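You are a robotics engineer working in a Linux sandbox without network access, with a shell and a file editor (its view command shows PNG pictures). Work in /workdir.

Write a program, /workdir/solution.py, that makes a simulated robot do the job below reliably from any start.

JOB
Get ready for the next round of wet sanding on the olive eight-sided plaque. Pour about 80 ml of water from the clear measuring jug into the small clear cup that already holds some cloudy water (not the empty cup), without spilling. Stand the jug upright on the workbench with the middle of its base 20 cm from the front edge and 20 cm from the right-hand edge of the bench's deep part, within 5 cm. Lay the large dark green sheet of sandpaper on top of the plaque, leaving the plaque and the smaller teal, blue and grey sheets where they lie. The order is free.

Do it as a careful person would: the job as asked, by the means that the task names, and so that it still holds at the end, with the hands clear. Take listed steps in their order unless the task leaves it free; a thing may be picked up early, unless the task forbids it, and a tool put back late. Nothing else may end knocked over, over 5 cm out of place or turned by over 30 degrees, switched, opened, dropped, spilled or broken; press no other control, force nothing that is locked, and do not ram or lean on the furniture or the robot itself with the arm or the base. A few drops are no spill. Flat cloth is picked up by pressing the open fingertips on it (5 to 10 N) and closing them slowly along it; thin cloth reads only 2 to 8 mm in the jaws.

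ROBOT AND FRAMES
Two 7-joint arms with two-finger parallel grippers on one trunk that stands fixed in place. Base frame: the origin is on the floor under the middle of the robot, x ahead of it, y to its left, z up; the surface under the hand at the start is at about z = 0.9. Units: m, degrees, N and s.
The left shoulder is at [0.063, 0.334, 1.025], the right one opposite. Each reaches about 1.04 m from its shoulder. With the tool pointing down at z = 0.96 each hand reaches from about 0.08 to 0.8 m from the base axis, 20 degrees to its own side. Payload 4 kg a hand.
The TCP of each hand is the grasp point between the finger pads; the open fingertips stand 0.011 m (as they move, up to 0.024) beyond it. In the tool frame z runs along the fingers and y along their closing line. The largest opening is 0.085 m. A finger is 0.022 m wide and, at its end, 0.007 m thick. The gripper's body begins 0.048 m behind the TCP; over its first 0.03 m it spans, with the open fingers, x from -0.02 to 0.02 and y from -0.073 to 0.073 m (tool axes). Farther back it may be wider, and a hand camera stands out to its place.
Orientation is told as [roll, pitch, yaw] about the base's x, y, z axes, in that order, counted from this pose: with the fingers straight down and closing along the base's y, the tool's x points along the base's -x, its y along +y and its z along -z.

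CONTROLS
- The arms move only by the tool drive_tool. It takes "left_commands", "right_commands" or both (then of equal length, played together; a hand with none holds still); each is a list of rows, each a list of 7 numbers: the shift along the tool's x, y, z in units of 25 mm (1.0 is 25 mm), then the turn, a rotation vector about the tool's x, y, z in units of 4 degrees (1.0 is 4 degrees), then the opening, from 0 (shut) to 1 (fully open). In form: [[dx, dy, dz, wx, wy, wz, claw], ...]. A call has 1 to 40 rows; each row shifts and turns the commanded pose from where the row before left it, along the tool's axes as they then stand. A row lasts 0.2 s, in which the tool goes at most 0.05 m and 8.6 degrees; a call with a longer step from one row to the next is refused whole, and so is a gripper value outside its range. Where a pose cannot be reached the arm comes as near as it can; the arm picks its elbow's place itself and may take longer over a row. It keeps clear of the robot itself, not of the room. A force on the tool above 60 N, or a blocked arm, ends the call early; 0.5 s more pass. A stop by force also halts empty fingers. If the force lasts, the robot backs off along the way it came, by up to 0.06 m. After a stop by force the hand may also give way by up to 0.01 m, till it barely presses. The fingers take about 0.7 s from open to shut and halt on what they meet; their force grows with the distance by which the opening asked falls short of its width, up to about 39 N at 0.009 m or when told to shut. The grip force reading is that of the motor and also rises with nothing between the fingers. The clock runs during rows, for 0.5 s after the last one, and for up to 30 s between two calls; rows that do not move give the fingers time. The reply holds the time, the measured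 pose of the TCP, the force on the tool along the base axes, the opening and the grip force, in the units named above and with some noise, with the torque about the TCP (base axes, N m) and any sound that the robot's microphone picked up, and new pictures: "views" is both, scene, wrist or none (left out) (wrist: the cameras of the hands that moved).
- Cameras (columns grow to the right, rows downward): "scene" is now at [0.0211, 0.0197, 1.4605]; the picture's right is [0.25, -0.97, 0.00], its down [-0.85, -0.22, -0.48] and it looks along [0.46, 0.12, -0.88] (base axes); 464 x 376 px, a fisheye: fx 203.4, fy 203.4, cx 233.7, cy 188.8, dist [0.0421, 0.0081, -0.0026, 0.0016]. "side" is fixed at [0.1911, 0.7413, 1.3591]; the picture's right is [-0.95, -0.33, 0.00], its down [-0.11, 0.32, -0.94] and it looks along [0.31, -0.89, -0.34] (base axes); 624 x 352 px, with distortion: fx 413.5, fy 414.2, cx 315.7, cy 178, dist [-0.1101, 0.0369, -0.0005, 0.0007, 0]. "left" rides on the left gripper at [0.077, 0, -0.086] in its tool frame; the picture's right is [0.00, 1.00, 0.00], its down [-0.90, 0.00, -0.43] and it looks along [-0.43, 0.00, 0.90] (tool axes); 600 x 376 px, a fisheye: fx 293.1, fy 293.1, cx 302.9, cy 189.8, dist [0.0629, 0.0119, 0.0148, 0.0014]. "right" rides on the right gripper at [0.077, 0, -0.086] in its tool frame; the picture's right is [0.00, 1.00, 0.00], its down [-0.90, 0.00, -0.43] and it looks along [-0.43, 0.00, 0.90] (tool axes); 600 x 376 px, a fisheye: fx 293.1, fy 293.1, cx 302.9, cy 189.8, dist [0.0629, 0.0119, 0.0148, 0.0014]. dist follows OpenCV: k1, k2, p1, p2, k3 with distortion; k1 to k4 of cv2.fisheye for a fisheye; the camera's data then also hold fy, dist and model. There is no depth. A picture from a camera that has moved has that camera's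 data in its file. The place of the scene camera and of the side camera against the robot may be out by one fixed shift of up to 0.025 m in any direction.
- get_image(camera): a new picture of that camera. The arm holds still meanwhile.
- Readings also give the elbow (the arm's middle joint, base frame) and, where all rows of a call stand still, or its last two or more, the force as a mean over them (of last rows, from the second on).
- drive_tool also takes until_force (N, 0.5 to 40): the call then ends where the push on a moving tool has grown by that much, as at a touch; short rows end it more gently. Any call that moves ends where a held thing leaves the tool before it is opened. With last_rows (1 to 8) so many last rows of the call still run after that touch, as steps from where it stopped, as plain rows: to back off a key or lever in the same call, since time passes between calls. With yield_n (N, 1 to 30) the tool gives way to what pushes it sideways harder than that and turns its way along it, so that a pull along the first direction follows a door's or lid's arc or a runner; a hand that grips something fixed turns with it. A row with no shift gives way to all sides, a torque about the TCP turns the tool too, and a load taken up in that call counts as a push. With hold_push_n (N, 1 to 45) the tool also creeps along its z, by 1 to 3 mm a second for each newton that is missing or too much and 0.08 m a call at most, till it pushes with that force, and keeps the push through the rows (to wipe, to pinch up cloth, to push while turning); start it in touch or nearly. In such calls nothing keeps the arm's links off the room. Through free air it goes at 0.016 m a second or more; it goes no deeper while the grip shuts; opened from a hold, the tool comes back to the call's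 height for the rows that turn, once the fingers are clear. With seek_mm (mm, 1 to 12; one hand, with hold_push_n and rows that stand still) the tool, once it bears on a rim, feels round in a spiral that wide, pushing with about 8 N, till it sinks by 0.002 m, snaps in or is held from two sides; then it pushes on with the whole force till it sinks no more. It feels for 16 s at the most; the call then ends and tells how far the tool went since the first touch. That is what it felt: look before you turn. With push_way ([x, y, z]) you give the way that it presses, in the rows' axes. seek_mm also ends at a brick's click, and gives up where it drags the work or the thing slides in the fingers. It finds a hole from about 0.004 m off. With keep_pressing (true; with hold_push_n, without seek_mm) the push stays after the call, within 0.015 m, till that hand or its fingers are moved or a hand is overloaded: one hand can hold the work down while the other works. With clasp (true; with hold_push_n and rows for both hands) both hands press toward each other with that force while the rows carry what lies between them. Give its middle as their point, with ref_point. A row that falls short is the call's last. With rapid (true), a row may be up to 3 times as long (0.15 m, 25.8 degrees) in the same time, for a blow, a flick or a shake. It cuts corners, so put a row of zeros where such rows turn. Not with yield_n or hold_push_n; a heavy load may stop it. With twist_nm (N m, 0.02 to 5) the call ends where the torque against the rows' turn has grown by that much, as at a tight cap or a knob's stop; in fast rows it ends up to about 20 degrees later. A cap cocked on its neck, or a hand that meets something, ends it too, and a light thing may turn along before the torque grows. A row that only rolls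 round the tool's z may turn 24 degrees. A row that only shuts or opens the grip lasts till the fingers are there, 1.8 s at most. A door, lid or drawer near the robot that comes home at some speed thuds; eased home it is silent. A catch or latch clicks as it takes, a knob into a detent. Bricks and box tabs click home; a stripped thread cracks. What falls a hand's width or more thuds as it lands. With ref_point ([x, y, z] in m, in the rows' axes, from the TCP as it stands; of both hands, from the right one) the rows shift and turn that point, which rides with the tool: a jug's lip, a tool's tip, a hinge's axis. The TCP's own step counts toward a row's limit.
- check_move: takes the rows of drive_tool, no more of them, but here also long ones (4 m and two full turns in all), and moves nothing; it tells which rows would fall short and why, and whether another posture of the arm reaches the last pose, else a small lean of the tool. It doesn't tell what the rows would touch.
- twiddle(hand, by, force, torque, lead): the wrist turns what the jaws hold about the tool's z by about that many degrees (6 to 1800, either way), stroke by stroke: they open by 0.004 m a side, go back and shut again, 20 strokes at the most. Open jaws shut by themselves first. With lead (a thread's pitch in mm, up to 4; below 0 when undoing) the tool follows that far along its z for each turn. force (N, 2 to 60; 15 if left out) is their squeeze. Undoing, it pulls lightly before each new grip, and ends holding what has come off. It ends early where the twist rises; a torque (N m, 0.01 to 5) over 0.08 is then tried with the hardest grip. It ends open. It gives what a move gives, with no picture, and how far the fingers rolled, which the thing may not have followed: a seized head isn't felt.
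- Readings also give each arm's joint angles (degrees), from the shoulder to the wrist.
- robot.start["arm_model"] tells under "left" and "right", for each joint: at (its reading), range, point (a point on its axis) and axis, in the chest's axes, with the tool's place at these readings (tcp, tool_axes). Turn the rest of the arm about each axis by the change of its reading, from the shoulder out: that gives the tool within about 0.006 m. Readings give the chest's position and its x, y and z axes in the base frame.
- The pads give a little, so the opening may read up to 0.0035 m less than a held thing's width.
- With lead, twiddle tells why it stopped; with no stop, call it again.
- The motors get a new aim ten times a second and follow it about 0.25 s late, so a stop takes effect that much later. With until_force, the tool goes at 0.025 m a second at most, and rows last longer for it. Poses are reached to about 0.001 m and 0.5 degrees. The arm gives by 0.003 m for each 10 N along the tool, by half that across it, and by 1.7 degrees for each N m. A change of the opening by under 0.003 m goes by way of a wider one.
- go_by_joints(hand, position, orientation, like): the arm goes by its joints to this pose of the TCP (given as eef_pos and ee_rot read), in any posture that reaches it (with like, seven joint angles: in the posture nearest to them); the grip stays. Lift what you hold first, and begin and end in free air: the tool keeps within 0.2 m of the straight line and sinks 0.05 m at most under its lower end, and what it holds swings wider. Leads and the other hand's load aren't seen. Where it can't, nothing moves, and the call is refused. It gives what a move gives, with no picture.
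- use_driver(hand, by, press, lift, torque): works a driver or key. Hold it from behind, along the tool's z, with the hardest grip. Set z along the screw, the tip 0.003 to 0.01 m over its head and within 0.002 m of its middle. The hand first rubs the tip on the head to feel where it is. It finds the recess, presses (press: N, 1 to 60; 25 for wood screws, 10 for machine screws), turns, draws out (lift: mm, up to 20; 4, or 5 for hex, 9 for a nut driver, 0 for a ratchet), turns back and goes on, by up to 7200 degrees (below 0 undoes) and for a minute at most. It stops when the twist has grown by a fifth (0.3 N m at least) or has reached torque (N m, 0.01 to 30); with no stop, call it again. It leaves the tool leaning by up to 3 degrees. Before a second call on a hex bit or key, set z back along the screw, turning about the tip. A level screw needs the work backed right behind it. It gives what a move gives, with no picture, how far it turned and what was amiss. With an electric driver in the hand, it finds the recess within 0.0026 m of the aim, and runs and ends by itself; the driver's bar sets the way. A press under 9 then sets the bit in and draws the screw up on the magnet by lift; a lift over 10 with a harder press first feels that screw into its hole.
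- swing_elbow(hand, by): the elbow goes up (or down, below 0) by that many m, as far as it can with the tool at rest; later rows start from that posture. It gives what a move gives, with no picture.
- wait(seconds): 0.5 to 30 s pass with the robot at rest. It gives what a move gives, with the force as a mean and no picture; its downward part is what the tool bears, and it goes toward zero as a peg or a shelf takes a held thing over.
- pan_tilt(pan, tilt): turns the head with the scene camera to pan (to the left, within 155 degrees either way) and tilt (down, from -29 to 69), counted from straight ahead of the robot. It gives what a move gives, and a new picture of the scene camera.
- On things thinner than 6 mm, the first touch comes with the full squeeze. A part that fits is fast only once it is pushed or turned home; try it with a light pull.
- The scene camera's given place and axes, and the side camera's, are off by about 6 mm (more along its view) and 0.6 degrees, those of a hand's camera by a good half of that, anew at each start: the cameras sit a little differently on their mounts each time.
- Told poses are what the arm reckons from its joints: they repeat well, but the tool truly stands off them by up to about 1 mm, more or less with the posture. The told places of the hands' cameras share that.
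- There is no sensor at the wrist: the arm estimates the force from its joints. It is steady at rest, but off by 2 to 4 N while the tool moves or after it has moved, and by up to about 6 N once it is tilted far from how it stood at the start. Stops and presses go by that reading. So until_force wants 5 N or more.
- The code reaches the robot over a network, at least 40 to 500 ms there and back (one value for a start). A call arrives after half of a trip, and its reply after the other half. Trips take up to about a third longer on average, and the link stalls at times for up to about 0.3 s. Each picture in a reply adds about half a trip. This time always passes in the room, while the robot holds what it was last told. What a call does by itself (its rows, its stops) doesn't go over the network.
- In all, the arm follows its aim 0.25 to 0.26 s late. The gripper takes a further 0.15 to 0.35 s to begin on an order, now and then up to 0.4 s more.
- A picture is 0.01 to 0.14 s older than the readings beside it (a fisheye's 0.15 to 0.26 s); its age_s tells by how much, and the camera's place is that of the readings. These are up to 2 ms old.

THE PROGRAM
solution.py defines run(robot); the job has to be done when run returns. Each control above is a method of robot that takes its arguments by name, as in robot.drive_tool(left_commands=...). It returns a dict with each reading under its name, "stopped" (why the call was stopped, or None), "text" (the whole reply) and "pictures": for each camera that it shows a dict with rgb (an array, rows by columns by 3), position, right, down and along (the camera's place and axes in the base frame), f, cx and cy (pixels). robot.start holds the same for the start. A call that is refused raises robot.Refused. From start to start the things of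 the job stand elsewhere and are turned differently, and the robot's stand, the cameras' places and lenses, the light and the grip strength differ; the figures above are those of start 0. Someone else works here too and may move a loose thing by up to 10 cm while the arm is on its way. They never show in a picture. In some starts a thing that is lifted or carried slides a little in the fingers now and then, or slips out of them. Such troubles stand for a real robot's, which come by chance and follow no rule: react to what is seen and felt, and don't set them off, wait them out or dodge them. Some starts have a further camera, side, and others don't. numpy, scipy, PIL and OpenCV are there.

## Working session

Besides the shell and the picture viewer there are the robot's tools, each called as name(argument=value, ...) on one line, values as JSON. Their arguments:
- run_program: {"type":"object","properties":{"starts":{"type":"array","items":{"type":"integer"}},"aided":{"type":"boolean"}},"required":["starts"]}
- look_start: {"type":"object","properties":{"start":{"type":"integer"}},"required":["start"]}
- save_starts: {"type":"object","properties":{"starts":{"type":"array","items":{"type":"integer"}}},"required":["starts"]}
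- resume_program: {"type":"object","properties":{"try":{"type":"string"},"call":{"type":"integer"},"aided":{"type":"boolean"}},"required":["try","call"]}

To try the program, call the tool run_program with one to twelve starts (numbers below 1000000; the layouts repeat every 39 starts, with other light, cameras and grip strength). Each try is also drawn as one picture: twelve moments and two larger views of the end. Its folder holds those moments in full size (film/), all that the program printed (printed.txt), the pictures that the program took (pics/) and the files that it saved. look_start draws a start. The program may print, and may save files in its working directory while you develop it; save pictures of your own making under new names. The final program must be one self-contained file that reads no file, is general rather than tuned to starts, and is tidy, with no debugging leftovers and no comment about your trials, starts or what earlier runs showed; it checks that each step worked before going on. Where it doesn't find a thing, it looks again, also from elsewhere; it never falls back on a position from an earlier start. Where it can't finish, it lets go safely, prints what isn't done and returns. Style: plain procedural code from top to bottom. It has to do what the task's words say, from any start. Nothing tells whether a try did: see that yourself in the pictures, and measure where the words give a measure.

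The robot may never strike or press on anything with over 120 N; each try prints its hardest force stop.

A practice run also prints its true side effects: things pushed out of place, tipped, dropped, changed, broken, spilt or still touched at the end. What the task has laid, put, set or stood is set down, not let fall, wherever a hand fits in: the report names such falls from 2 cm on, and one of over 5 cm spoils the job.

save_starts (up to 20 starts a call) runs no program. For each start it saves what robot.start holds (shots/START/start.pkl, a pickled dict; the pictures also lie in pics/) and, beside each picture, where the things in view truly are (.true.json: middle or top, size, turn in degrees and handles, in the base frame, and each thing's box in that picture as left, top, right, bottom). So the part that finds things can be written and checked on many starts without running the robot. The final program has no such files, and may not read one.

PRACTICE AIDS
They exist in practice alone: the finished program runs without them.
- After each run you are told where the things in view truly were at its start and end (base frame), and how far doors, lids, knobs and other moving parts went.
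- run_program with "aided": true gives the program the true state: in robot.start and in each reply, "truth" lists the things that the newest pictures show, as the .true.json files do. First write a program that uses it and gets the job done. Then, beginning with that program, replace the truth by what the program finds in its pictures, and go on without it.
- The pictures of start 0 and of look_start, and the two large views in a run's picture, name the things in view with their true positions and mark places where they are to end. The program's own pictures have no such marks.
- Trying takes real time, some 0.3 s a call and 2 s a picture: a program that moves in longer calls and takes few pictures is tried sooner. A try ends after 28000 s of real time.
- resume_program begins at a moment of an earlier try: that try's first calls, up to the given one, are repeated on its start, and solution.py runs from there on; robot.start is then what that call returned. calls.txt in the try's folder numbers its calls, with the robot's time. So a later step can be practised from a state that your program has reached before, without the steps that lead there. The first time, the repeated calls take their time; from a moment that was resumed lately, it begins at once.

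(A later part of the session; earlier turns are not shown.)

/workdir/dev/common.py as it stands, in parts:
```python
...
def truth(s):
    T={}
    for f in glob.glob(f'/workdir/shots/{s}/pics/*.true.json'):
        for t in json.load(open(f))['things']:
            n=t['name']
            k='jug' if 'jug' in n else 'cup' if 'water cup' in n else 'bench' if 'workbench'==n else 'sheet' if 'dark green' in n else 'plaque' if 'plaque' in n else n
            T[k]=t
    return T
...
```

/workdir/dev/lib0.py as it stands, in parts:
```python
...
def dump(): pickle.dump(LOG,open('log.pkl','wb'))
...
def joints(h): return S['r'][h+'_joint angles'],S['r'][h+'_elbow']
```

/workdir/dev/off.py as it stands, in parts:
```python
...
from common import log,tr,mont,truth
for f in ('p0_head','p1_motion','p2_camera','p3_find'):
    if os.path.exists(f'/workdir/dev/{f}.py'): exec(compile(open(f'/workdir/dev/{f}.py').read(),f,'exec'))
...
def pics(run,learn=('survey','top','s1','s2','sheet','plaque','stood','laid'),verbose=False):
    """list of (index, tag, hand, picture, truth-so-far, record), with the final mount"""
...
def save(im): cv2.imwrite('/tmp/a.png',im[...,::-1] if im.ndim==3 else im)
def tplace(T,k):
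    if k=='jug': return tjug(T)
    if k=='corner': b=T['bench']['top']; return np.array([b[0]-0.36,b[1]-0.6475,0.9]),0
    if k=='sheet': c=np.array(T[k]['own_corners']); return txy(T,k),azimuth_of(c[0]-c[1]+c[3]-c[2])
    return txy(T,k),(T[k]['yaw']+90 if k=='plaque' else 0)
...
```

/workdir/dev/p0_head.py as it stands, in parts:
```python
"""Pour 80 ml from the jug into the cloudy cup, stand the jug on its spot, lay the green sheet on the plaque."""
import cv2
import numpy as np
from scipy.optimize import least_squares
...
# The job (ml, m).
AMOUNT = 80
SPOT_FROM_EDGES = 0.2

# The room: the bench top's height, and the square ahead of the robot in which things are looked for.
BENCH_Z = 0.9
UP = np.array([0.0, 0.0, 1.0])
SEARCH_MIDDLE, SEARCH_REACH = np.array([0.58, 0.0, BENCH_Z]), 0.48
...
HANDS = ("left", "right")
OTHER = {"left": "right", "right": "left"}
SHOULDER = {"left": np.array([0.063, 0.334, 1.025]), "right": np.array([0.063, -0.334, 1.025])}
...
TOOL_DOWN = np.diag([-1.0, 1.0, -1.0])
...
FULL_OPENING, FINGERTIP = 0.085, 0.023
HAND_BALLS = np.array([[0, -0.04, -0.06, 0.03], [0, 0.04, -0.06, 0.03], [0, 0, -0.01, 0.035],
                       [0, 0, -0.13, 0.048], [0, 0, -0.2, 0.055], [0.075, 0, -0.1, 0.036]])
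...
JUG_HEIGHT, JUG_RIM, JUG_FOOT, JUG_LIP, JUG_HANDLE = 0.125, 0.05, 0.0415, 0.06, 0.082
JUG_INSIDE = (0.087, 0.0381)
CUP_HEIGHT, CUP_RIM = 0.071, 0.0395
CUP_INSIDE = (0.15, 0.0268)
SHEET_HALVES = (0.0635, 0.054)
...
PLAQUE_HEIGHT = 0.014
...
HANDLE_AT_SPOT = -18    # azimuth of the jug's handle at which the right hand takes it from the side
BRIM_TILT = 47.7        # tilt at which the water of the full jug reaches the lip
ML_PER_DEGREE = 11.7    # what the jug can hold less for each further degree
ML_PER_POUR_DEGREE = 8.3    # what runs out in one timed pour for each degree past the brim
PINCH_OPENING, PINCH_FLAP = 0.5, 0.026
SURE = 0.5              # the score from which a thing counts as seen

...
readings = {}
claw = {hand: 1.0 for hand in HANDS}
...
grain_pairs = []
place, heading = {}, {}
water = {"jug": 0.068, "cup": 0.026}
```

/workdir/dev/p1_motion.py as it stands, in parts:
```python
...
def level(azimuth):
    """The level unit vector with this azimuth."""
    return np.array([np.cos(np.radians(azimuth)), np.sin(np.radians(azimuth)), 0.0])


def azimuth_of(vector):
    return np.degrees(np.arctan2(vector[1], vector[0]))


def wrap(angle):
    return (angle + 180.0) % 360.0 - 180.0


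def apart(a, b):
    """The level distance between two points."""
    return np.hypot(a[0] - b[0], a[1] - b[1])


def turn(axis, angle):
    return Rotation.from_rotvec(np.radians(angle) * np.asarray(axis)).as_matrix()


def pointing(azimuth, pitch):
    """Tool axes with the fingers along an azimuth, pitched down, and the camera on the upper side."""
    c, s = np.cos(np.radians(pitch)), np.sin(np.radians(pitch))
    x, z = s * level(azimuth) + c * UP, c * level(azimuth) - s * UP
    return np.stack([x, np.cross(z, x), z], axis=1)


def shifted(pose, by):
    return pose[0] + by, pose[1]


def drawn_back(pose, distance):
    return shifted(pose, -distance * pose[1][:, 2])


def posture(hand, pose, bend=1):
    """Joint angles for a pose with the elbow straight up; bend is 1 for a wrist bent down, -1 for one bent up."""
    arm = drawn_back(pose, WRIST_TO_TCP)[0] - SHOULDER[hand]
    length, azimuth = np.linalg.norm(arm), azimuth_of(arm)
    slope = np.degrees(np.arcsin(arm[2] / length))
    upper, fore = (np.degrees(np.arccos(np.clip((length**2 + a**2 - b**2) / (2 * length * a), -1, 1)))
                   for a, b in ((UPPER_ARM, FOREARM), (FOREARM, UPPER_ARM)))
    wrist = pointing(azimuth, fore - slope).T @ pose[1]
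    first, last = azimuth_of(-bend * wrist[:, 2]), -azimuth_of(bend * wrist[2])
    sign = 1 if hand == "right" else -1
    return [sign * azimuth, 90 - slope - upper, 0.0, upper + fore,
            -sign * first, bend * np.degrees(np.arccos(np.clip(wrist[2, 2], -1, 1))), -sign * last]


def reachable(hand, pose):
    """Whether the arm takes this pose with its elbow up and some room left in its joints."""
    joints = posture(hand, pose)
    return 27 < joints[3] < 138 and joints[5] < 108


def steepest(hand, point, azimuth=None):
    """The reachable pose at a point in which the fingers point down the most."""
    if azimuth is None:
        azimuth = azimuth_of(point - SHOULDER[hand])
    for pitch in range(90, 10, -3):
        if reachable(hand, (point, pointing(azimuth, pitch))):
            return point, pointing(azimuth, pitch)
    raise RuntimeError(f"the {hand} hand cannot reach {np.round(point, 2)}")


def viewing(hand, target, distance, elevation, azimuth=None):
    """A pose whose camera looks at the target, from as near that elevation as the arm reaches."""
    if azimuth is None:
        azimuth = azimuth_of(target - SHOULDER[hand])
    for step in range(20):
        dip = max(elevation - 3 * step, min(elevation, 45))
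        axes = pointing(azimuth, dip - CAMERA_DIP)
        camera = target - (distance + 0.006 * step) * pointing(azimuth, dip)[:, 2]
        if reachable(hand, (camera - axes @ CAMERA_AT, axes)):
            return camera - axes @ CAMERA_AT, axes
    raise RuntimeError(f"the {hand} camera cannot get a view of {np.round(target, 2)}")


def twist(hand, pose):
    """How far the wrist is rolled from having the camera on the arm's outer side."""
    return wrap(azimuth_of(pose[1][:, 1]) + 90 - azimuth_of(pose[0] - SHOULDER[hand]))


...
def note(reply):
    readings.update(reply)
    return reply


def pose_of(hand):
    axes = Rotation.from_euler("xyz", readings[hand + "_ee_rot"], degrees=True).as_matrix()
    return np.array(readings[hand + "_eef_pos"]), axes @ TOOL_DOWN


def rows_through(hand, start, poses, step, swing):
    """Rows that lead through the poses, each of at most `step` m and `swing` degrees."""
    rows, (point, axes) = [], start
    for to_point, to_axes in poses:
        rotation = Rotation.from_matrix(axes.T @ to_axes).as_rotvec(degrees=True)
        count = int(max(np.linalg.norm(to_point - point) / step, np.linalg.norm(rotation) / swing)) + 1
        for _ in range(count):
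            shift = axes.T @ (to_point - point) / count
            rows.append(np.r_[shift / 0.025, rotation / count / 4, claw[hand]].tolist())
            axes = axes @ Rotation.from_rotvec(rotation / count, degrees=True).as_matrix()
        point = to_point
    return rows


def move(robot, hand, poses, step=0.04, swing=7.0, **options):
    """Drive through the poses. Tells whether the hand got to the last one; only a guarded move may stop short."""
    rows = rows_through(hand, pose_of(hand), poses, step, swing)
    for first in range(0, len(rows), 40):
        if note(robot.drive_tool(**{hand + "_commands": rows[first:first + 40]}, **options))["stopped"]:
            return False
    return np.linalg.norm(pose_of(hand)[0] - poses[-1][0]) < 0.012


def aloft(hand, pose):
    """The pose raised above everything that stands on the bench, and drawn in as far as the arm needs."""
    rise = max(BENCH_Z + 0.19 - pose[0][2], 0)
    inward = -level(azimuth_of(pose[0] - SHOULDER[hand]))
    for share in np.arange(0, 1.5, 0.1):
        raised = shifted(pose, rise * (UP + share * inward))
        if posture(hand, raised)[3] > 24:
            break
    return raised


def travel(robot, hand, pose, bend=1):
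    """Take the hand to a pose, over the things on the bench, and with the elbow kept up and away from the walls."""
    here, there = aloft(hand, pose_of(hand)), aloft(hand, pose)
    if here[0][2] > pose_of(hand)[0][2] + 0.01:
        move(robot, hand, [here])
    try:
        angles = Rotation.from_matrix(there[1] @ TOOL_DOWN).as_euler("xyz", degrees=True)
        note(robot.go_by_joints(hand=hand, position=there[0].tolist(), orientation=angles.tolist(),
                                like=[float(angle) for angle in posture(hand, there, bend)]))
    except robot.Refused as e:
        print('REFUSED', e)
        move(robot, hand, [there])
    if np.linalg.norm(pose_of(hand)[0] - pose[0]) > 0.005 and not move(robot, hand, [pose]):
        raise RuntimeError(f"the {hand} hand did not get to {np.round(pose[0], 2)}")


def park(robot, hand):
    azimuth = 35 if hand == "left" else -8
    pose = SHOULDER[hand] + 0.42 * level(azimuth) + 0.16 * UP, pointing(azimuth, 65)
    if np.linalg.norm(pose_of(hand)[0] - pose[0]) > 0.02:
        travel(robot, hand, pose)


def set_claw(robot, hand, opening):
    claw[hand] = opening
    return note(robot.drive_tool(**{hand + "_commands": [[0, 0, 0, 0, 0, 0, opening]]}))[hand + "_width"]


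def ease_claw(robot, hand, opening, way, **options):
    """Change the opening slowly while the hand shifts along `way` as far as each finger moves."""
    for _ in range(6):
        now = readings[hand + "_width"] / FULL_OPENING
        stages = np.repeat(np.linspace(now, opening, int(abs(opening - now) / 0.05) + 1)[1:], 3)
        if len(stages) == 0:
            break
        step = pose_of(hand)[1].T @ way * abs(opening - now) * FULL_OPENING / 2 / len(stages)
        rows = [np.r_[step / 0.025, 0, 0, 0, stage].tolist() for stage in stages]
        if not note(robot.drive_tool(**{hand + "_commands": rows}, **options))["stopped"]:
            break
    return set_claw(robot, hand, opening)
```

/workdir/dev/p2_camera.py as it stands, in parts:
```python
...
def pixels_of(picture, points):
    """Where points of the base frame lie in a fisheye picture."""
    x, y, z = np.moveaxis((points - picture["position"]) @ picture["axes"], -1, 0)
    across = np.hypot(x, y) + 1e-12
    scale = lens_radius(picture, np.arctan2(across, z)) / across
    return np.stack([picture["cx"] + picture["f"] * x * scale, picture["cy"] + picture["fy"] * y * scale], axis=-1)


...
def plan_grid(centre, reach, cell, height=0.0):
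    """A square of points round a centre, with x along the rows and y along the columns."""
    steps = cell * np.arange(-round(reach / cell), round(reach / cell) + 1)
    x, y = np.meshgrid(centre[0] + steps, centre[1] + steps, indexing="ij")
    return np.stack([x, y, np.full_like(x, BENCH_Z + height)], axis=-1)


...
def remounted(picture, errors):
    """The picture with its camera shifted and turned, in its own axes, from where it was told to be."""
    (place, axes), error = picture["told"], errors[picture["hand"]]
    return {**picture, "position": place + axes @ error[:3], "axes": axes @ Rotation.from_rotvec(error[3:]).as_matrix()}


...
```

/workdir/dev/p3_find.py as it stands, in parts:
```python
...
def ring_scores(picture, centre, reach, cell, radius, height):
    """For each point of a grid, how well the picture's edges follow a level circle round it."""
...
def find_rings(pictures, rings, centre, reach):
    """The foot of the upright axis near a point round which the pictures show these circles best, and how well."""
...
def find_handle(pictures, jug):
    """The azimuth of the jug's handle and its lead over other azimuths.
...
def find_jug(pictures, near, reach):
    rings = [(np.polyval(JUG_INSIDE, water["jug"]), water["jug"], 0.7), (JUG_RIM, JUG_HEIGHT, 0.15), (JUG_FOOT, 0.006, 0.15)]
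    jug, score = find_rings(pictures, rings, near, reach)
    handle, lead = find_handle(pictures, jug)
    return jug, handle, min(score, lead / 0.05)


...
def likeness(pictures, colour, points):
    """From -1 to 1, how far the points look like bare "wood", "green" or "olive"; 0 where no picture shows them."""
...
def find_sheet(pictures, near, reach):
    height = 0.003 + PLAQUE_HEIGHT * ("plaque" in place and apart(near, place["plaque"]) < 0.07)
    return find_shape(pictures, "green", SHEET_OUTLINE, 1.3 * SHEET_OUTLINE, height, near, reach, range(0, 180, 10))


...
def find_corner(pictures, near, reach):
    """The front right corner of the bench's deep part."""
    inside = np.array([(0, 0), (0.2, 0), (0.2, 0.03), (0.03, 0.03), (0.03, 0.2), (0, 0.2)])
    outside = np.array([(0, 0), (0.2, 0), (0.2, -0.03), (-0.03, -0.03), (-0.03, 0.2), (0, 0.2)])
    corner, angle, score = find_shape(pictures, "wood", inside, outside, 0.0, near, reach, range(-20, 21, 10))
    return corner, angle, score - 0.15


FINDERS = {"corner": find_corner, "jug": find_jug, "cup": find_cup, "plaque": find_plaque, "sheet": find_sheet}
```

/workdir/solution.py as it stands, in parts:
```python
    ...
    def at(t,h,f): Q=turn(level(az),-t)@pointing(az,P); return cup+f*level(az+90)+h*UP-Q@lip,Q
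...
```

```bash
cd /workdir; python3 - <<'E'
s=open('dev/p1_motion.py').read()
s=s.replace('def posture(hand, pose, bend=1):','def posture(hand, pose, bend=None):')
s=s.replace('''    first, last = azimuth_of(-bend''','''    if bend is None:
        bend = 1 if abs(azimuth_of(-wrist[:, 2])) < 110 else -1
    first, last = azimuth_of(-bend''')
s=s.replace('return 27 < joints[3] < 138 and joints[5] < 108','return 27 < joints[3] < 138 and abs(joints[5]) < 108 and abs(joints[6]) < 160')
a=s.index('def steepest'); b=s.index('def viewing'); s=s[:a]+s[b:]
s=s.replace('''def viewing(hand, target, distance, elevation, azimuth=None):
    """A pose whose camera looks at the target, from as near that elevation as the arm reaches."""
    if azimuth is None:
        azimuth = azimuth_of(target - SHOULDER[hand])
    for step in range(20):
''','''def viewing(hand, target, distance, elevation, turned=0):
    """A pose whose camera looks at the target, from as near that elevation and side as the arm reaches."""
    for step in range(30):
        azimuth = azimuth_of(target - SHOULDER[hand]) + turned * (1 - step / 30)
''')
a=s.index('def aloft'); b=s.index('def park')
s=s[:a]+'''def aloft(hand, pose, height):
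    """The pose raised to a height over the bench, and drawn in as far as the arm needs."""
    rise = max(BENCH_Z + height - pose[0][2], 0)
    inward = -level(azimuth_of(pose[0] - SHOULDER[hand]))
    for share in np.arange(0, 1.5, 0.1):
        raised = shifted(pose, rise * (UP + share * inward))
        if posture(hand, raised)[3] > 24:
            break
    return raised


def travel(robot, hand, pose, height=0.2, bend=None):
    """Take the hand to a pose, over the things on the bench, and with the elbow kept up and away from the walls."""
    here, there = aloft(hand, pose_of(hand), height), aloft(hand, pose, height)
    if np.linalg.norm(pose_of(hand)[0] - pose[0]) > 0.04 or np.trace(here[1].T @ there[1]) < 2.9:
        if here[0][2] > pose_of(hand)[0][2] + 0.01:
            move(robot, hand, [here])
        try:
            angles = Rotation.from_matrix(there[1] @ TOOL_DOWN).as_euler("xyz", degrees=True)
            note(robot.go_by_joints(hand=hand, position=there[0].tolist(), orientation=angles.tolist(),
                                    like=[float(angle) for angle in posture(hand, there, bend)]))
        except robot.Refused:
            move(robot, hand, [there])
    if not at(hand, pose, 0.003):
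        move(robot, hand, [pose])
    return at(hand, pose)


'''+s[b:]
s=s.replace('''def rows_through''','''def at(hand, pose, within=0.012):
    point, axes = pose_of(hand)
    return np.linalg.norm(point - pose[0]) < within and np.trace(axes.T @ pose[1]) > 2.99


def rows_through''',1).replace('return np.linalg.norm(pose_of(hand)[0] - poses[-1][0]) < 0.012','return at(hand, poses[-1])')
s=s.replace('''    if np.linalg.norm(pose_of(hand)[0] - pose[0]) > 0.02:
        travel(robot, hand, pose)
''','''    if not (at(hand, pose) or travel(robot, hand, pose) or travel(robot, hand, pose)):
        raise RuntimeError(f"the {hand} hand cannot get out of the way")
''')
s=s.replace('''            move(robot, hand, [there])
    if not at(''','''            move(robot, hand, [there])
        if not at(hand, there, 0.03):
            return False
    if not at(''')
open('dev/p1_motion.py','w').write(s)
s=open('dev/p0_head.py').read()
s=s.replace('place, heading = {}, {}','place, heading, candidates = {}, {}, {}').replace('water = {"jug": 0.068, "cup": 0.026}','water = {"jug": 0.068, "cup": 0.026}\npours = []').replace('BENCH_Z = 0.9\n','BENCH_Z, BENCH_DEPTH = 0.9, 0.72\n').replace("the bench top's height,","the bench top,")
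open('dev/p0_head.py','w').write(s)
E
cat > dev/p4_job.py <<'E'


# ---------------------------------------------------------------- looking for things

def survey(robot, names, turned=0):
    """Look over the whole bench with both hands' cameras and list the likeliest places of the things."""
    views = {"right": [(0.39, -0.1, 0.36, 88, -20), (0.42, -0.03, 0.28, 65, 35), (0.72, -0.15, 0.35, 65, -5)],
             "left": [(0.45, 0.24, 0.38, 88, 15), (0.45, 0.2, 0.28, 65, -45), (0.75, 0.16, 0.35, 65, 5)]}
    pictures = []
    for hand in views:
        park(robot, OTHER[hand])
        for x, y, distance, elevation, side in views[hand]:
            travel(robot, hand, viewing(hand, np.array([x, y, BENCH_Z]), distance, elevation, side + turned))
            pictures.append(look(robot, hand, learn=True))
    pictures = [remounted(picture, mounts) for picture in pictures]
    tiles = plan_grid(SEARCH_MIDDLE, SEARCH_REACH * 2 / 3, SEARCH_REACH * 2 / 3).reshape(-1, 3)
    for name in names:
        finds = sorted((FINDERS[name](pictures, tile, SEARCH_REACH / 3) for tile in tiles), key=lambda find: -find[2])
        place[name], heading[name] = finds[0][:2]
        candidates[name] = [find[0] for find in finds if apart(find[0], place[name]) > 0.1][:2]
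    return pictures


def find_spot(robot):
    """Survey the bench and give the place where the jug is to stand."""
    for turned in (0, 20, -20):
        corner, angle, score = find_corner(survey(robot, FINDERS, turned), SEARCH_MIDDLE, SEARCH_REACH)
        if score > SURE:
            return corner + SPOT_FROM_EDGES * (level(angle) + level(angle + 90))
    raise RuntimeError("the corner of the bench was not found")


def sighted(name, pictures):
    """Whether the pictures show a thing near its last place; if so, its place is brought up to date."""
    found, angle, score = FINDERS[name](pictures, place[name], 0.14)
    if name == "jug":
        angle, lead = find_handle(pictures, found)
        score *= lead > 0.022
    if score > SURE:
        place[name], heading[name] = found, angle
    return score > SURE


def locate(robot, name):
    """Find a thing from close above: where it last was, from other sides, at other places, and by a new survey."""
    height, distance, elevation = {"jug": (0.07, 0.25, 90), "cup": (0.03, 0.28, 70)}.get(name, (0.0, 0.33, 72))
    for attempt in range(8):
        guess, pictures = place[name], []
        hand = "left" if guess[1] > 0.11 else "right"
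        park(robot, OTHER[hand])
        if claw[hand] < 1:
            set_claw(robot, hand, 1.0)
        for lower, turned in ((0, 0), (15, 35), (15, -35)):
            travel(robot, hand, viewing(hand, guess + height * UP, distance, elevation - lower, turned))
            pictures.append(look(robot, hand, learn=True))
            if sighted(name, pictures) or (len(pictures) > 1 and sighted(name, pictures[-1:])):
                if apart(place[name], guess) < 0.04:
                    return place[name], heading[name], pictures
                break
        else:
            if candidates[name]:
                place[name] = candidates[name].pop(0)
            else:
                survey(robot, [name], 20 - 5 * attempt)
    raise RuntimeError(f"the {name} was not found")


def jug_offset(robot, hand, foot, spout=0.0, tilt=0.0):
    """How far the jug's water lies off the place it has with the jug's foot here and this tilt toward the spout."""
    ahead, cos, tan = level(spout), np.cos(np.radians(tilt)), np.tan(np.radians(tilt))
    radius = np.polyval(JUG_INSIDE, water["jug"])
    middle = foot + water["jug"] * cos * (UP + tan * ahead) + radius * JUG_INSIDE[0] * tan / cos * ahead
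    stretch = np.eye(3) + (1 / cos - 1) * np.outer(ahead, ahead)
    picture = look(robot, hand)
    picture.update(position=middle + np.linalg.solve(stretch, picture["position"] - middle), axes=stretch @ picture["axes"])
    heights = middle[2] - BENCH_Z + np.arange(-0.025, 0.012, 0.001)
    surface, score = find_surface(picture, middle, 0.022, heights, np.full_like(heights, radius))
    return surface - middle if score > 0.3 else np.ones(3)


# ---------------------------------------------------------------- standing the jug on its spot

def plan_rim_grip(jug, handle, spot):
    """The best hand, grip and turn for taking the jug by its rim to the spot, ready to be taken by the handle."""
    plans = []
    for hand, side, across in product(HANDS, (-120, -105, -90, -75, -60, -45, 45, 60, 75, 90, 105, 120), (-90, 90)):
        outward = level(handle + side)
        point = jug + (JUG_RIM - 0.0015) * outward + (JUG_HEIGHT - 0.007) * UP
        taper = turn(np.cross(UP, outward), 4.5)
        grips = [(point, taper @ pointing(handle + side + across, pitch)) for pitch in range(90, 54, -5)]
        grip = next((g for g in grips if reachable(hand, g) and reachable(hand, shifted(g, 0.08 * UP))), None)
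        if grip is None or abs(twist(hand, grip)) > 130:
            continue
        for angle in wrap(HANDLE_AT_SPOT - handle) + np.arange(-360, 361, 20):
            end = spot + turn(UP, angle) @ (point - jug), turn(UP, angle) @ grip[1]
            sweep = azimuth_of(end[0] - SHOULDER[hand]) - azimuth_of(point - SHOULDER[hand])
            end_twist = twist(hand, grip) + angle - sweep
            if abs(end_twist) < 135 and reachable(hand, end) and reachable(hand, shifted(end, 0.08 * UP)):
                cost = (5 * abs(wrap(handle + angle - HANDLE_AT_SPOT)) + 2 * np.degrees(np.arccos(-grip[1][2, 2]))
                        + 0.3 * max(abs(twist(hand, grip)), abs(end_twist)) + 0.3 * abs(abs(side) - 85))
                plans.append((cost, hand, grip, angle))
    if not plans:
        raise RuntimeError("no hand reaches the jug's rim")
    return min(plans, key=lambda plan: plan[0])[1:]


def carry_by_rim(robot, hand, grip, jug, spot, angle):
    """Carry the jug low over the bench and round the cup, and set it down at the spot or where the move stopped."""
    shares = np.linspace(0, 1, 13)
    berth = min(0.15, apart(jug, place["cup"]), apart(spot, place["cup"]))
    feet = [jug + (spot - jug) * min(1.0, 1.5 * share) for share in shares]
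    feet = [foot + max(berth - apart(foot, place["cup"]), 0) * level(azimuth_of(foot - place["cup"])) for foot in feet]
    lift = (0.017 + PLAQUE_HEIGHT * any(apart(foot, place["plaque"]) < 0.16 for foot in feet)) * UP
    way = [(foot + lift + turn(UP, angle * share) @ (grip[0] - jug), turn(UP, angle * share) @ grip[1])
           for foot, share in zip(feet, shares)]
    if move(robot, hand, way[:1], step=0.006) and np.linalg.norm(jug_offset(robot, hand, jug + lift)) < 0.012:
        move(robot, hand, way[1:], step=0.015, swing=5)
    here = pose_of(hand)
    move(robot, hand, [shifted(here, (grip[0][2] - 0.001 - here[0][2]) * UP)], step=0.004, until_force=9)


def stand_jug(robot, spot, handle_slack):
    """See to it that the jug stands on the spot, with its handle within some degrees of HANDLE_AT_SPOT."""
    for _ in range(8):
        jug, handle, _ = locate(robot, "jug")
        if apart(jug, spot) < 0.02 and abs(wrap(handle - HANDLE_AT_SPOT)) <= handle_slack:
            return jug, handle
        hand, grip, angle = plan_rim_grip(jug, handle, spot)
        park(robot, OTHER[hand])
        set_claw(robot, hand, 0.5)
        if not travel(robot, hand, shifted(grip, 0.06 * UP)) or np.linalg.norm(jug_offset(robot, hand, jug)) > 0.008:
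            continue
        if move(robot, hand, [grip], until_force=10) and np.linalg.norm(jug_offset(robot, hand, jug)) < 0.01:
            if 0.002 < set_claw(robot, hand, 0.0) < 0.01:
                carry_by_rim(robot, hand, grip, jug, spot, angle)
            ease_claw(robot, hand, 0.35)
        move(robot, hand, [shifted(pose_of(hand), 0.07 * UP)], step=0.02)
    raise RuntimeError("the jug could not be brought to its spot")


# ---------------------------------------------------------------- pouring

def take_handle(robot, spot):
    """Grip the handle from the side, with one finger inside it, so that the jug cannot swing in the fingers."""
    for _ in range(4):
        jug, handle = stand_jug(robot, spot, 10)
        grip = drawn_back((jug + JUG_HANDLE * level(handle) + 0.08 * UP, pointing(handle + 90, 10)), 0.009)
        park(robot, "left")
        set_claw(robot, "right", 0.34)
        if not travel(robot, "right", drawn_back(grip, 0.065), bend=-1) or np.linalg.norm(jug_offset(robot, "right", jug)) > 0.007:
            continue
        if move(robot, "right", [grip], step=0.01) and np.linalg.norm(jug_offset(robot, "right", jug)) < 0.01:
            if 0.005 < set_claw(robot, "right", 0.0) < 0.015:
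                return grip
        leave_handle(robot)
    raise RuntimeError("the jug's handle could not be gripped")


def leave_handle(robot):
    ease_claw(robot, "right", 0.34)
    move(robot, "right", [drawn_back(pose_of("right"), 0.065)], step=0.015)


def tilted_jug(cup, tilt):
    """The jug tilted with its lip over the cup and its wall clear of the rim: its foot, its spout's azimuth, its turn."""
    spout = azimuth_of(cup - SHOULDER["right"]) + np.interp(apart(cup, SHOULDER["right"]), [0.58, 0.85], [115, 90])
    height = min(CUP_HEIGHT + 0.009 + 0.038 / np.tan(np.radians(max(tilt, 1))), CUP_HEIGHT + 0.025 + JUG_HEIGHT)
    tipping = turn(level(spout + 90), tilt)
    foot = cup + height * UP + 0.002 * level(spout) - tipping @ (JUG_LIP * level(spout) + JUG_HEIGHT * UP)
    return foot, spout, tipping @ turn(UP, spout - heading["jug"] - 180)


def pouring_pose(grip, cup, tilt, slid=0.0):
    """The pose of the hand that holds the jug so, allowing for the jug's sag and for how far it has slid."""
    foot, spout, turned = tilted_jug(cup, tilt)
    return foot + turned @ (grip[0] - place["jug"]) - slid, turn(level(spout + 90), -JUG_SAG) @ turned @ grip[1]


def held_offset(robot, cup, tilt):
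    foot, spout, _ = tilted_jug(cup, tilt)
    return jug_offset(robot, "right", foot, spout, tilt)


def volume_in_cup(robot, cup):
    """The water in the cup (ml) as the left camera sees it, or None if the cup is not seen at this place."""
    heights = np.arange(0.02, 0.065, 0.001)
    for _ in range(3):
        note(robot.wait(seconds=1.0))
        picture = look(robot, "left")
        rim, rim_score = find_rings([picture], [(CUP_RIM + side, CUP_HEIGHT, 0.5) for side in (-0.002, 0.002)], cup, 0.008)
        surface, score = find_surface(picture, rim, 0.0014, heights, np.polyval(CUP_INSIDE, heights))
        if score > SURE and rim_score > 0.3 and apart(rim, cup) < 0.008:
            water["cup"] = surface[2] - BENCH_Z
            return 1e6 * np.pi * (np.polyval(CUP_INSIDE, water["cup"])**3 - CUP_INSIDE[1]**3) / (3 * CUP_INSIDE[0])
    return None


def pour_rounds(robot, grip, cup):
    """Pour in brisk rounds, each sized by what the last one gave, for as long as jug and cup stay in place."""
    bias, before = 0.0, volume_in_cup(robot, cup)
    for _ in range(6):
        if before is None or sum(pours) > AMOUNT - AMOUNT_SLACK:
            return
        slid = held_offset(robot, cup, READY_TILT)
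        if np.linalg.norm(slid) > 0.012:
            return
        missing = AMOUNT - sum(pours)
        wanted = missing if missing < 45 else 0.65 * missing
        brim = BRIM_TILT + sum(pours) / ML_PER_DEGREE + bias
        tilts = [brim - 2] + 8 * [brim + wanted / ML_PER_POUR_DEGREE] + [brim - 2]
        poses = [pouring_pose(grip, cup, tilt, slid) for tilt in tilts] + [pouring_pose(grip, cup, READY_TILT)]
        whole = move(robot, "right", poses, swing=4.1)
        after = volume_in_cup(robot, cup) if whole else None
        pours.append(wanted if after is None else after - before)
        water["jug"] -= 1e-6 * pours[-1] / (np.pi * np.polyval(JUG_INSIDE, water["jug"] - 0.004)**2)
        bias, before = bias + (wanted - pours[-1]) / ML_PER_POUR_DEGREE, after


def pour(robot, spot):
    """Pour the amount into the cup under the left hand's camera. The jug goes back to the spot whatever happens."""
    for _ in range(5):
        cup = locate(robot, "cup")[0]
        grip = take_handle(robot, spot)
        way = [shifted(grip, 0.02 * UP)]
        try:
            if not move(robot, "right", way, step=0.006):
                continue
            way += [shifted(grip, 0.1 * UP), pouring_pose(grip, cup, 0)]
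            if not move(robot, "right", way[1:], step=0.015, swing=3) or np.linalg.norm(held_offset(robot, cup, 0)) > 0.012:
                continue
            travel(robot, "left", viewing("left", cup + 0.05 * UP, 0.28, 38))
            if not sighted("cup", [look(robot, "left")]) or apart(place["cup"], cup) > 0.02:
                continue
            way += [pouring_pose(grip, place["cup"], tilt) for tilt in (15, 22, 30, READY_TILT)]
            if move(robot, "right", way[3:], step=0.012, swing=2.5):
                pour_rounds(robot, grip, place["cup"])
        finally:
            put_back(robot, grip, way)
        if sum(pours) > AMOUNT - AMOUNT_SLACK:
            return
    raise RuntimeError(f"only {sum(pours):.0f} ml could be poured")


def put_back(robot, grip, way):
    """Take the jug back along the way it came, stand it down and leave its handle."""
    nearest = int(np.argmin([np.linalg.norm(pose[0] - pose_of("right")[0]) for pose in way]))
    if not at("right", way[nearest], 0.004):
        move(robot, "right", [way[nearest]], step=0.015, swing=4)
    park(robot, "left")
    if readings["right_width"] > 0.003:
        move(robot, "right", way[nearest::-1], step=0.015, swing=3)
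    if at("right", way[0]):
        move(robot, "right", [shifted(grip, -0.001 * UP)], step=0.004, until_force=9)
    leave_handle(robot)


# ---------------------------------------------------------------- the sheet

def clearance(pose, spot):
    """The least gap between the hand at a pose and the jug, the cup or the wall behind the bench."""
    balls = pose[0] + HAND_BALLS[:, :3] @ pose[1].T
    gaps = [spot[0] - SPOT_FROM_EDGES + BENCH_DEPTH - balls[:, 0]]
    for foot, radius, height in ((place["jug"], JUG_LIP, JUG_HEIGHT), (place["cup"], CUP_RIM, CUP_HEIGHT),
                                 (place["jug"] + 0.072 * level(heading["jug"]), 0.018, JUG_HEIGHT)):
        beside = np.maximum(np.linalg.norm((balls - foot)[:, :2], axis=1) - radius, 0)
        gaps.append(np.hypot(beside, np.maximum(balls[:, 2] - BENCH_Z - height, 0)))
    return (np.array(gaps) - HAND_BALLS[:, 3]).min()


def plan_pinches(hand, pictures, spot):
    """The ways to pinch the sheet at the middle of an edge, one finger on it and one on bare bench beside it."""
    plans = []
    for edge, side in product(range(4), (-1, 1)):
        inward, half = heading["sheet"] + 90 * edge, SHEET_HALVES[edge % 2]
        middle = place["sheet"] - half * level(inward)
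        tip = middle + (PINCH_FLAP - FULL_OPENING * PINCH_OPENING / 2) * level(inward)
        for pitch in range(90, 65, -3):
            grip = drawn_back((tip, pointing(inward - 90 * side, pitch)), FINGERTIP)
            if reachable(hand, grip) and reachable(hand, shifted(grip, 0.04 * UP)) and clearance(grip, spot) > 0.015:
                strip = [middle - 0.015 * level(inward) + along * level(inward + 90) for along in np.linspace(-0.05, 0.05, 11)]
                clutter = (1 - likeness(pictures, "wood", np.array([strip])).mean()) / 2
                plans.append((200 * clutter + 2 * (90 - pitch) + 0.1 * abs(twist(hand, grip)), grip, inward, side, half))
                break
    return plans


def plan_lay(hand, target, lengthwise, side, half, spot):
    """The best way to lay the pinched sheet square on a place: cost, pose at the touch, pose before it, its direction, lean."""
    plans = []
    for inward, lean in product(lengthwise + np.arange(0, 360, 10), range(0, 46, 5)):
        axes = turn(level(inward - 90), lean) @ pointing(inward - 90 * side, 90)
        pose = drawn_back((target - (half - PINCH_FLAP + 0.008) * level(inward), axes), FINGERTIP)
        before = shifted(pose, (0.09 - 0.001 * lean) * UP + 0.0003 * (40 - lean) * level(inward))
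        if reachable(hand, pose) and reachable(hand, before) and clearance(pose, spot) > 0.012:
            cost = (lean + abs(wrap(4 * (inward - lengthwise))) / 2 + 0.05 * abs(twist(hand, pose))
                    + 1000 * max(0.04 - clearance(pose, spot), 0))
            plans.append((cost, pose, before, inward, lean))
    return min(plans, key=lambda plan: plan[0], default=None)


def touch_down(robot, hand, pose):
    """Lower the hand till the fingertips bear on something near the pose. Tells whether they do."""
    return not move(robot, hand, [shifted(pose, -0.008 * UP)], step=0.002, until_force=6)


def pinch_sheet(robot, hand, grip, inward):
    """Hold the sheet down with one finger, scoop its edge up against it with the other, and lift it."""
    sheet = place["sheet"]
    set_claw(robot, hand, PINCH_OPENING)
    if not travel(robot, hand, shifted(grip, 0.04 * UP)):
        return False
    found, angle, _ = find_sheet([look(robot, hand)], sheet, 0.12)
    if apart(found, sheet) > 0.012 or abs(wrap(4 * (angle - heading["sheet"]))) > 48:
        return False
    move(robot, hand, [shifted(grip, (0.012 + PLAQUE_HEIGHT * (apart(sheet, place["plaque"]) < 0.17)) * UP)], step=0.012)
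    touch_down(robot, hand, grip)
    ease_claw(robot, hand, 0.0, level(inward), hold_push_n=7, push_way=(grip[1].T @ -UP).tolist())
    move(robot, hand, [shifted(pose_of(hand), 0.04 * UP + 0.008 * level(inward))], step=0.008)
    return readings[hand + "_width"] > 0.0008


def set_sheet_down(robot, hand, pose, inward, lean):
    """Let the hanging edge land first, bring the fingers down, and draw the lower one out from under the sheet."""
    move(robot, hand, [shifted(pose, 0.014 * UP)], step=0.01)
    if not touch_down(robot, hand, pose):
        touch_down(robot, hand, shifted(pose, -PLAQUE_HEIGHT * UP))
    move(robot, hand, [shifted(pose_of(hand), 0.002 * UP)])
    ease_claw(robot, hand, 0.4, np.sin(np.radians(lean)) * UP - level(inward))
    move(robot, hand, [shifted(pose_of(hand), 0.04 * UP)], step=0.008)


def carry_sheet(robot, hand, side, half, spot, to_plaque):
    """Lay the pinched sheet on the plaque or else on free bench, where both hands reach it."""
    for _ in range(3 * to_plaque):
        plaque = place["plaque"]
        plan = plan_lay(hand, plaque + PLAQUE_HEIGHT * UP, heading["plaque"], side, half, spot)
        if plan is None or not travel(robot, hand, plan[2], SHEET_TRAVEL) or not sighted("plaque", [look(robot, hand)]):
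            break
        if apart(place["plaque"], plaque) < 0.018 and readings[hand + "_width"] > 0.0008:
            return set_sheet_down(robot, hand, plan[1], *plan[3:])
    rest = max((spot + [-0.03, y, 0] for y in (0.2, 0.1, 0.0, -0.08)),
               key=lambda point: min(0.19, *(apart(point, place[name]) for name in ("jug", "cup", "plaque"))))
    plan = plan_lay(hand, rest, azimuth_of(rest - SHOULDER[hand]), side, half, spot)
    if plan is None:
        raise RuntimeError("there is no free place for the sheet")
    if readings[hand + "_width"] > 0.0008 and travel(robot, hand, plan[2], SHEET_TRAVEL):
        set_sheet_down(robot, hand, plan[1], *plan[3:])


def lay_sheet(robot, spot):
    """Bring the sheet onto the plaque, by way of the bench's middle where no one hand reaches both."""
    for _ in range(9):
        sheet, _, pictures = locate(robot, "sheet")
        if apart(sheet, place["plaque"]) < 0.1 and apart(sheet, locate(robot, "plaque")[0]) < 0.03:
            return
        plans = []
        for hand in HANDS:
            for cost, grip, inward, side, half in plan_pinches(hand, pictures, spot):
                lay = plan_lay(hand, place["plaque"] + PLAQUE_HEIGHT * UP, heading["plaque"], side, half, spot)
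                plans.append((cost + (lay[0] if lay else 100), hand, grip, inward, side, half, lay is not None))
        if not plans:
            raise RuntimeError("no hand reaches the sheet")
        _, hand, grip, inward, side, half, to_plaque = min(plans, key=lambda plan: plan[0])
        park(robot, OTHER[hand])
        if pinch_sheet(robot, hand, grip, inward):
            carry_sheet(robot, hand, side, half, spot, to_plaque)
            place["sheet"] = pose_of(hand)[0] - side * 0.055 * pose_of(hand)[1][:, 1]
            place["sheet"][2] = BENCH_Z
    raise RuntimeError("the sheet could not be brought onto the plaque")


# ---------------------------------------------------------------- the job

def attempt(robot, what, step, *arguments):
    """Do one part of the job, and say so if it fails."""
    try:
        return step(robot, *arguments)
    except (RuntimeError, robot.Refused) as error:
        print(f"Not done: {what} ({error}).")
        return None


def run(robot):
    note(robot.start)
    spot = attempt(robot, "the whole job", find_spot)
    if spot is not None:
        attempt(robot, "pouring the water", pour, spot)
        attempt(robot, "standing the jug on its spot", stand_jug, spot, 180)
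        attempt(robot, "finding the plaque", locate, "plaque")
        attempt(robot, "laying the sheet on the plaque", lay_sheet, spot)
    for hand in HANDS:
        attempt(robot, f"taking the {hand} hand clear", park, hand)
E
python3 - <<'E'
import re
s=open('dev/p0_head.py').read()
s=s.replace('import cv2\n','from itertools import product\n\nimport cv2\n').replace('AMOUNT = 80\n','AMOUNT, AMOUNT_SLACK = 80, 6\n')
s=s.replace('BRIM_TILT = 47.7 ','JUG_SAG = 3.5           # by how much the jug hangs over in that grip\nREADY_TILT = 41         # tilt at which the jug waits over the cup\nBRIM_TILT = 47.7 ').replace('SURE = 0.5 ','SHEET_TRAVEL = 0.27     # height of the hand at which the hanging sheet clears the jug\nSURE = 0.5 ')
open('dev/p0_head.py','w').write(s)
s=open('dev/p1_motion.py').read()
s=s.replace('def ease_claw(robot, hand, opening, way, **options):','def ease_claw(robot, hand, opening, way=(0, 0, 0), **options):')
open('dev/p1_motion.py','w').write(s)
s=open('dev/p3_find.py').read()
s=s.replace('''    handle, lead = find_handle(pictures, jug)
    return jug, handle, min(score, lead / 0.05)''','''    return jug, 0.0, score''').replace('"corner": find_corner, ','')
open('dev/p3_find.py','w').write(s)
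E
cat > dev/shim.py <<'E'


# ---- dev shim
import pickle as _pk, time as _tm, inspect as _in
_LOG=[]; _T={}; _OUT=[]; _LEARN=[0]
def _say(*a): _OUT.append(f"{len(_LOG)-1} {readings.get('time_s')} "+' '.join(str(x) for x in a))
def _mm(v): return ','.join('%.0f'%(1000*x) for x in v)
def _rec(name,kw,r,tag=''):
    for t in r.get('truth',[]):
        n=t['name']; _T['jug' if 'jug' in n else 'cup' if 'water cup' in n else 'sheet' if 'dark green' in n else 'plaque' if 'plaque' in n else n]=t
    _LOG.append((tag,{**{k:v for k,v in readings.items() if k not in('pictures','text','arm_model','truth')},**r,'call':name,'kw':kw,'pictures':r.get('pictures') or {},'learn':_LEARN[0]}))
    if name=='go_by_joints' and abs(np.array(kw['like'])-r[kw['hand']+'_joint angles']).max()>20: _say('!GBJ',kw['hand'],np.round(kw['like']),np.round(r[kw['hand']+'_joint angles']))
    for l in r.get('text','').split('\n'):
        if name not in('get_image','check_move') and not l.startswith(('time','left_','right_','chest','head','stopped in')) and 'joints allow' not in l: _say('!TXT',tag,l[:150])
    if r.get('stopped') and ('as much as was asked' not in r['stopped'] or 'touch_down' not in tag): _say('!STOP',tag,r['stopped'][:90])
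class _Spy:
    def __init__(s,robot): s.r=robot; s.start=robot.start; s.Refused=robot.Refused
    def __getattr__(s,name):
        def f(**kw):
            tag=':'.join([x.function for x in _in.stack(0)[1:9] if x.function not in('look','run','move','attempt') and x.function[0] not in '_<'][:2][::-1])
            try: r=getattr(s.r,name)(**kw)
            except s.Refused as e: _say('!REFUSED',tag,name,e); raise
            _rec(name,kw,r,tag); return r
        return f
def _wrap(name,after):
    f=globals()[name]
    def _w(*a,**k):
        r=f(*a,**k); after(r,*a,**k); return r
    globals()[name]=_w
def _true(n):
    if n not in _T: return ''
    t=_T[n]; c=np.array(t['centre'])-(0.014*level(t['yaw']) if n=='jug' else 0)
    return 'err '+_mm((place[n]-c)[:2])+(' %.0fd'%wrap(heading[n]-t['yaw']) if n=='jug' else '')+(' open %s top %s'%(t['lies_open'],t['top_z']) if n=='sheet' else '')
_S={}
_wrap('find_rings',lambda r,*a:_S.update(s=r[1])); _wrap('find_shape',lambda r,*a:_S.update(s=r[2])); _wrap('find_surface',lambda r,*a:_S.update(w=r[1])); _wrap('find_handle',lambda r,*a:_S.update(l=r[1]))
_wrap('sighted',lambda r,n,p:_say('see' if r else '!unseen',n,_mm(place[n][:2]),'%.0fd s%.2f'%(heading[n],_S['s']),'l%.3f'%_S['l'] if n=='jug' else '',_true(n)))
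_wrap('jug_offset',lambda r,ro,h,f,s=0,t=0:_say('off',_mm(r),'s%.2f w%.1f'%(_S['w'],1000*readings[h+'_width']),'tilt %s/%s'%(_T['jug']['tilt'],t) if 'jug' in _T else ''))
_wrap('volume_in_cup',lambda r,*a:_say('vol',r and round(r,1),'s%.2f rim%.2f'%(_S['w'],_S['s'])))
_wrap('find_spot',lambda r,*a:_say('spot',_mm(r[:2]),'s%.2f'%_S['s'],'err '+_mm(r[:2]-_T['workbench']['top'][:2]+[0.16,0.4475]) if _T else ''))
_wrap('pinch_sheet',lambda r,ro,h,g,i:_say('pinch' if r else '!nopinch',h,'in %.0f z%.2f w%.1f'%(i,g[1][2,2],1000*readings[h+'_width'])))
_wrap('set_sheet_down',lambda r,ro,h,p,i,l:_say('laid',h,'in %.0f lean %d'%(i,l)))
_wrap('carry_by_rim',lambda r,ro,h,g,j,s,a:_say('rim',h,'%.0f'%a,'F',readings[h+'_grip_force']))
_look=look
def look(robot,hand,learn=False):
    _LEARN[0]=learn and len(grain_seen)<14
    return _look(robot,hand,learn)
_run=run
def run(robot):
    _rec('start',{},robot.start,'start')
    try: _run(_Spy(robot))
    finally:
        _pk.dump(_LOG,open('log.pkl','wb')); _say('pours',np.round(pours,1),'cpu %.0f'%_tm.process_time()); open('notes.txt','w').write('\n'.join(_OUT)+'\n')
E
cat > dev/build.sh <<'E'
cd /workdir; cat dev/p0_head.py dev/p1_motion.py dev/p2_camera.py dev/p3_find.py dev/p4_job.py $1 > solution.py; python3 -c "import solution"; python3 -m pyflakes solution.py 2>/dev/null; wc -l solution.py
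E
sh dev/build.sh dev/shim.py; sed -i "s/'p3_find'):/'p3_find','p4_job'):/" dev/off.py; cat > /tmp/w.py <<'E'
exec(open('/workdir/dev/off.py').read())
P=pics('010')
for i,tag,h,p,T,r in P:
    if h=='right' and tag in('p42','near','held'):
        t=T['jug']; sp=t['yaw']+180; R=turn(level(sp+90),t['tilt']); foot=np.array(t['centre'])+R@(0.014*level(sp)-0.062*UP)
        look=lambda *a:dict(p); fs=find_surface
        def find_surface(*a,fs=fs): o=fs(*a); print('score',round(o[1],2),end=' '); return o
        print(tag,t['tilt'],(jug_offset(None,h,foot,sp,t['tilt'])*1000).round(1)); find_surface=fs
# plans over all layouts
for s in range(39):
    T=truth(s); spot=tplace(T,'corner')[0]+[0.2,0.2,0]
    for k in FINDERS:
        if k in T: place[k],heading[k]=tplace(T,k)
        else: place[k],heading[k]=spot+[0.29,-0.36,0],61
    h,g,a=plan_rim_grip(place['jug'],heading['jug'],spot); miss=wrap(heading['jug']+a-HANDLE_AT_SPOT)
    place['jug'],heading['jug']=spot,-18; heading['plaque']+=12
    o=[plan_lay(hh,place['plaque']+0.014*UP,heading['plaque'],sd,0.0635,spot) for hh,sd in (('right',1),('left',1),('left',-1))]
    print(s,h[0],int(a),int(miss),[None if x is None else (int(x[0]),x[4]) for x in o],end='; ')
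E
time python3 /tmp/w.py
```

```text
914 solution.py
score 0.59 held 4 [-0.3  0.9 -2.3]
score 0.43 near 18 [-0.2  0.2 -3. ]
score 0.37 p42 45 [  5.8   0.  -10.6]
0 l 64 0 [(19, 15), (1, 0), (3, 0)]; 1 l 126 0 [None, (16, 10), (12, 10)]; 2 r -131 0 [None, (29, 25), (29, 25)]; 3 l -9 0 [(45, 40), (18, 15), (20, 15)]; 4 r -179 0 [None, (29, 25), (29, 25)]; 5 l -90 0 [(22, 20), (4, 0), (4, 0)]; 6 r -79 0 [None, (27, 25), (31, 25)]; 7 l -185 0 [(40, 35), (18, 15), (20, 15)]; 8 r 172 0 [(45, 40), (13, 10), (15, 10)]; 9 l 33 0 [(39, 35), (1, 0), (2, 0)]; 10 l 116 0 [None, (26, 20), (22, 20)]; 11 r -129 0 [(34, 30), (7, 5), (7, 5)]; 12 l -12 0 [(30, 30), (68, 5), (6, 5)]; 13 l -7 0 [(109, 45), (25, 20), (23, 20)]; 14 l 116 0 [(43, 40), (0, 0), (1, 0)]; 15 l 41 0 [(44, 40), (12, 10), (16, 10)]; 16 l 54 0 [(46, 40), (1, 0), (0, 0)]; 17 r -94 0 [(50, 45), (27, 25), (31, 25)]; 18 l 46 0 [(31, 25), (8, 5), (10, 5)]; 19 l -46 0 [(39, 35), (6, 0), (2, 0)]; 20 r 160 0 [(40, 35), (3, 0), (5, 0)]; 21 l 24 0 [None, (19, 15), (19, 15)]; 22 l 20 0 [(25, 20), (12, 10), (11, 10)]; 23 r 152 0 [(29, 25), (1, 0), (2, 0)]; 24 r 163 0 [(68, 45), (15, 10), (13, 10)]; 25 l -140 0 [None, (41, 35), (37, 35)]; 26 r 167 0 [(50, 45), (17, 15), (21, 15)]; 27 r -111 0 [None, (24, 20), (24, 20)]; 28 r -54 0 [(67, 45), (4, 0), (4, 0)]; 29 l 62 0 [None, (28, 25), (30, 25)]; 30 l 62 0 [(14, 10), (6, 5), (7, 5)]; 31 r 136 0 [(27, 10), (35, 15), (31, 30)]; 32 r 16 0 [None, (42, 40), (46, 40)]; 33 l 75 0 [(40, 35), (23, 20), (25, 20)]; 34 l 94 0 [(43, 40), (21, 15), (17, 15)]; 35 l -76 0 [None, (32, 30), (36, 30)]; 36 l 15 0 [(40, 35), (7, 5), (11, 5)]; 37 l 98 0 [None, (17, 15), (21, 15)]; 38 r -105 0 [(10, 10), (21, 10), (11, 10)]; 
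real	0m11.679s
user	0m11.569s
sys	0m0.182s
```

```bash
cd /workdir; cat > /tmp/w.py <<'E'
exec(open('/workdir/dev/off.py').read())
P={x[0]:x for x in pics('010')}
ims=[]
for pair in ((72,73),(77,78)):
    t=P[pair[1]][4]['jug']; sp=t['yaw']+180; tilt=t['tilt']; R=turn(level(sp+90),tilt); foot=np.array(t['centre'])+R@(0.014*level(sp)-0.062*UP)
    ahead, cos, tan = level(sp), np.cos(np.radians(tilt)), np.tan(np.radians(tilt)); radius=0.044
    middle = foot + 0.068 * cos * (UP + tan * ahead) + radius * JUG_INSIDE[0] * tan / cos * ahead
    stretch = np.eye(3) + (1 / cos - 1) * np.outer(ahead, ahead); S=[]
    hs=middle[2]-0.9+np.arange(-0.025,0.012,0.001)
    for i in pair:
        p=dict(P[i][3]); p.update(position=middle + np.linalg.solve(stretch, p["position"] - middle), axes=stretch @ p["axes"])
        S.append(np.array([ring_scores(p,middle,0.022,0.0007,radius,h) for h in hs]))
        im=p['rgb'].copy()
        for uv in pixels_of(p,middle+radius*np.array([level(a) for a in range(0,360,20)])): cv2.circle(im,tuple(np.int32(uv.round())),1,(255,255,0))
        if tilt>30: ims.append(im)
    for s in (S[0],S[1],(S[0]+S[1])/2):
        k=np.unravel_index(s.argmax(),s.shape); print(tilt,((plan_grid(middle,0.022,0.0007,hs[k[0]])[k[1:]]-middle)*1000).round(1),s.max().round(2))
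top=np.hstack(ims); B=[]
for i in (61,65,73,78):
    r=P[i][3]['tones'][...,1]; r=cv2.GaussianBlur(r,(0,0),1)-cv2.GaussianBlur(r,(0,0),4); B.append(np.dstack([np.uint8(np.clip(100+r*2000*P[i][3]['clear'],0,255))[100:,:300]]*3))
save(np.vstack([top,np.hstack(B)]))
E
python3 /tmp/w.py
```

```text
18 [ 2.1 -2.8 -1. ] 0.52
18 [ 1.4  1.4 -5. ] 0.43
18 [ 0.  -1.4  0. ] 0.45
45 [-3.5  0.   1. ] 0.42
45 [ 2.8 -2.1 -6. ] 0.37
45 [ 0.7 -2.8 -2. ] 0.35
```

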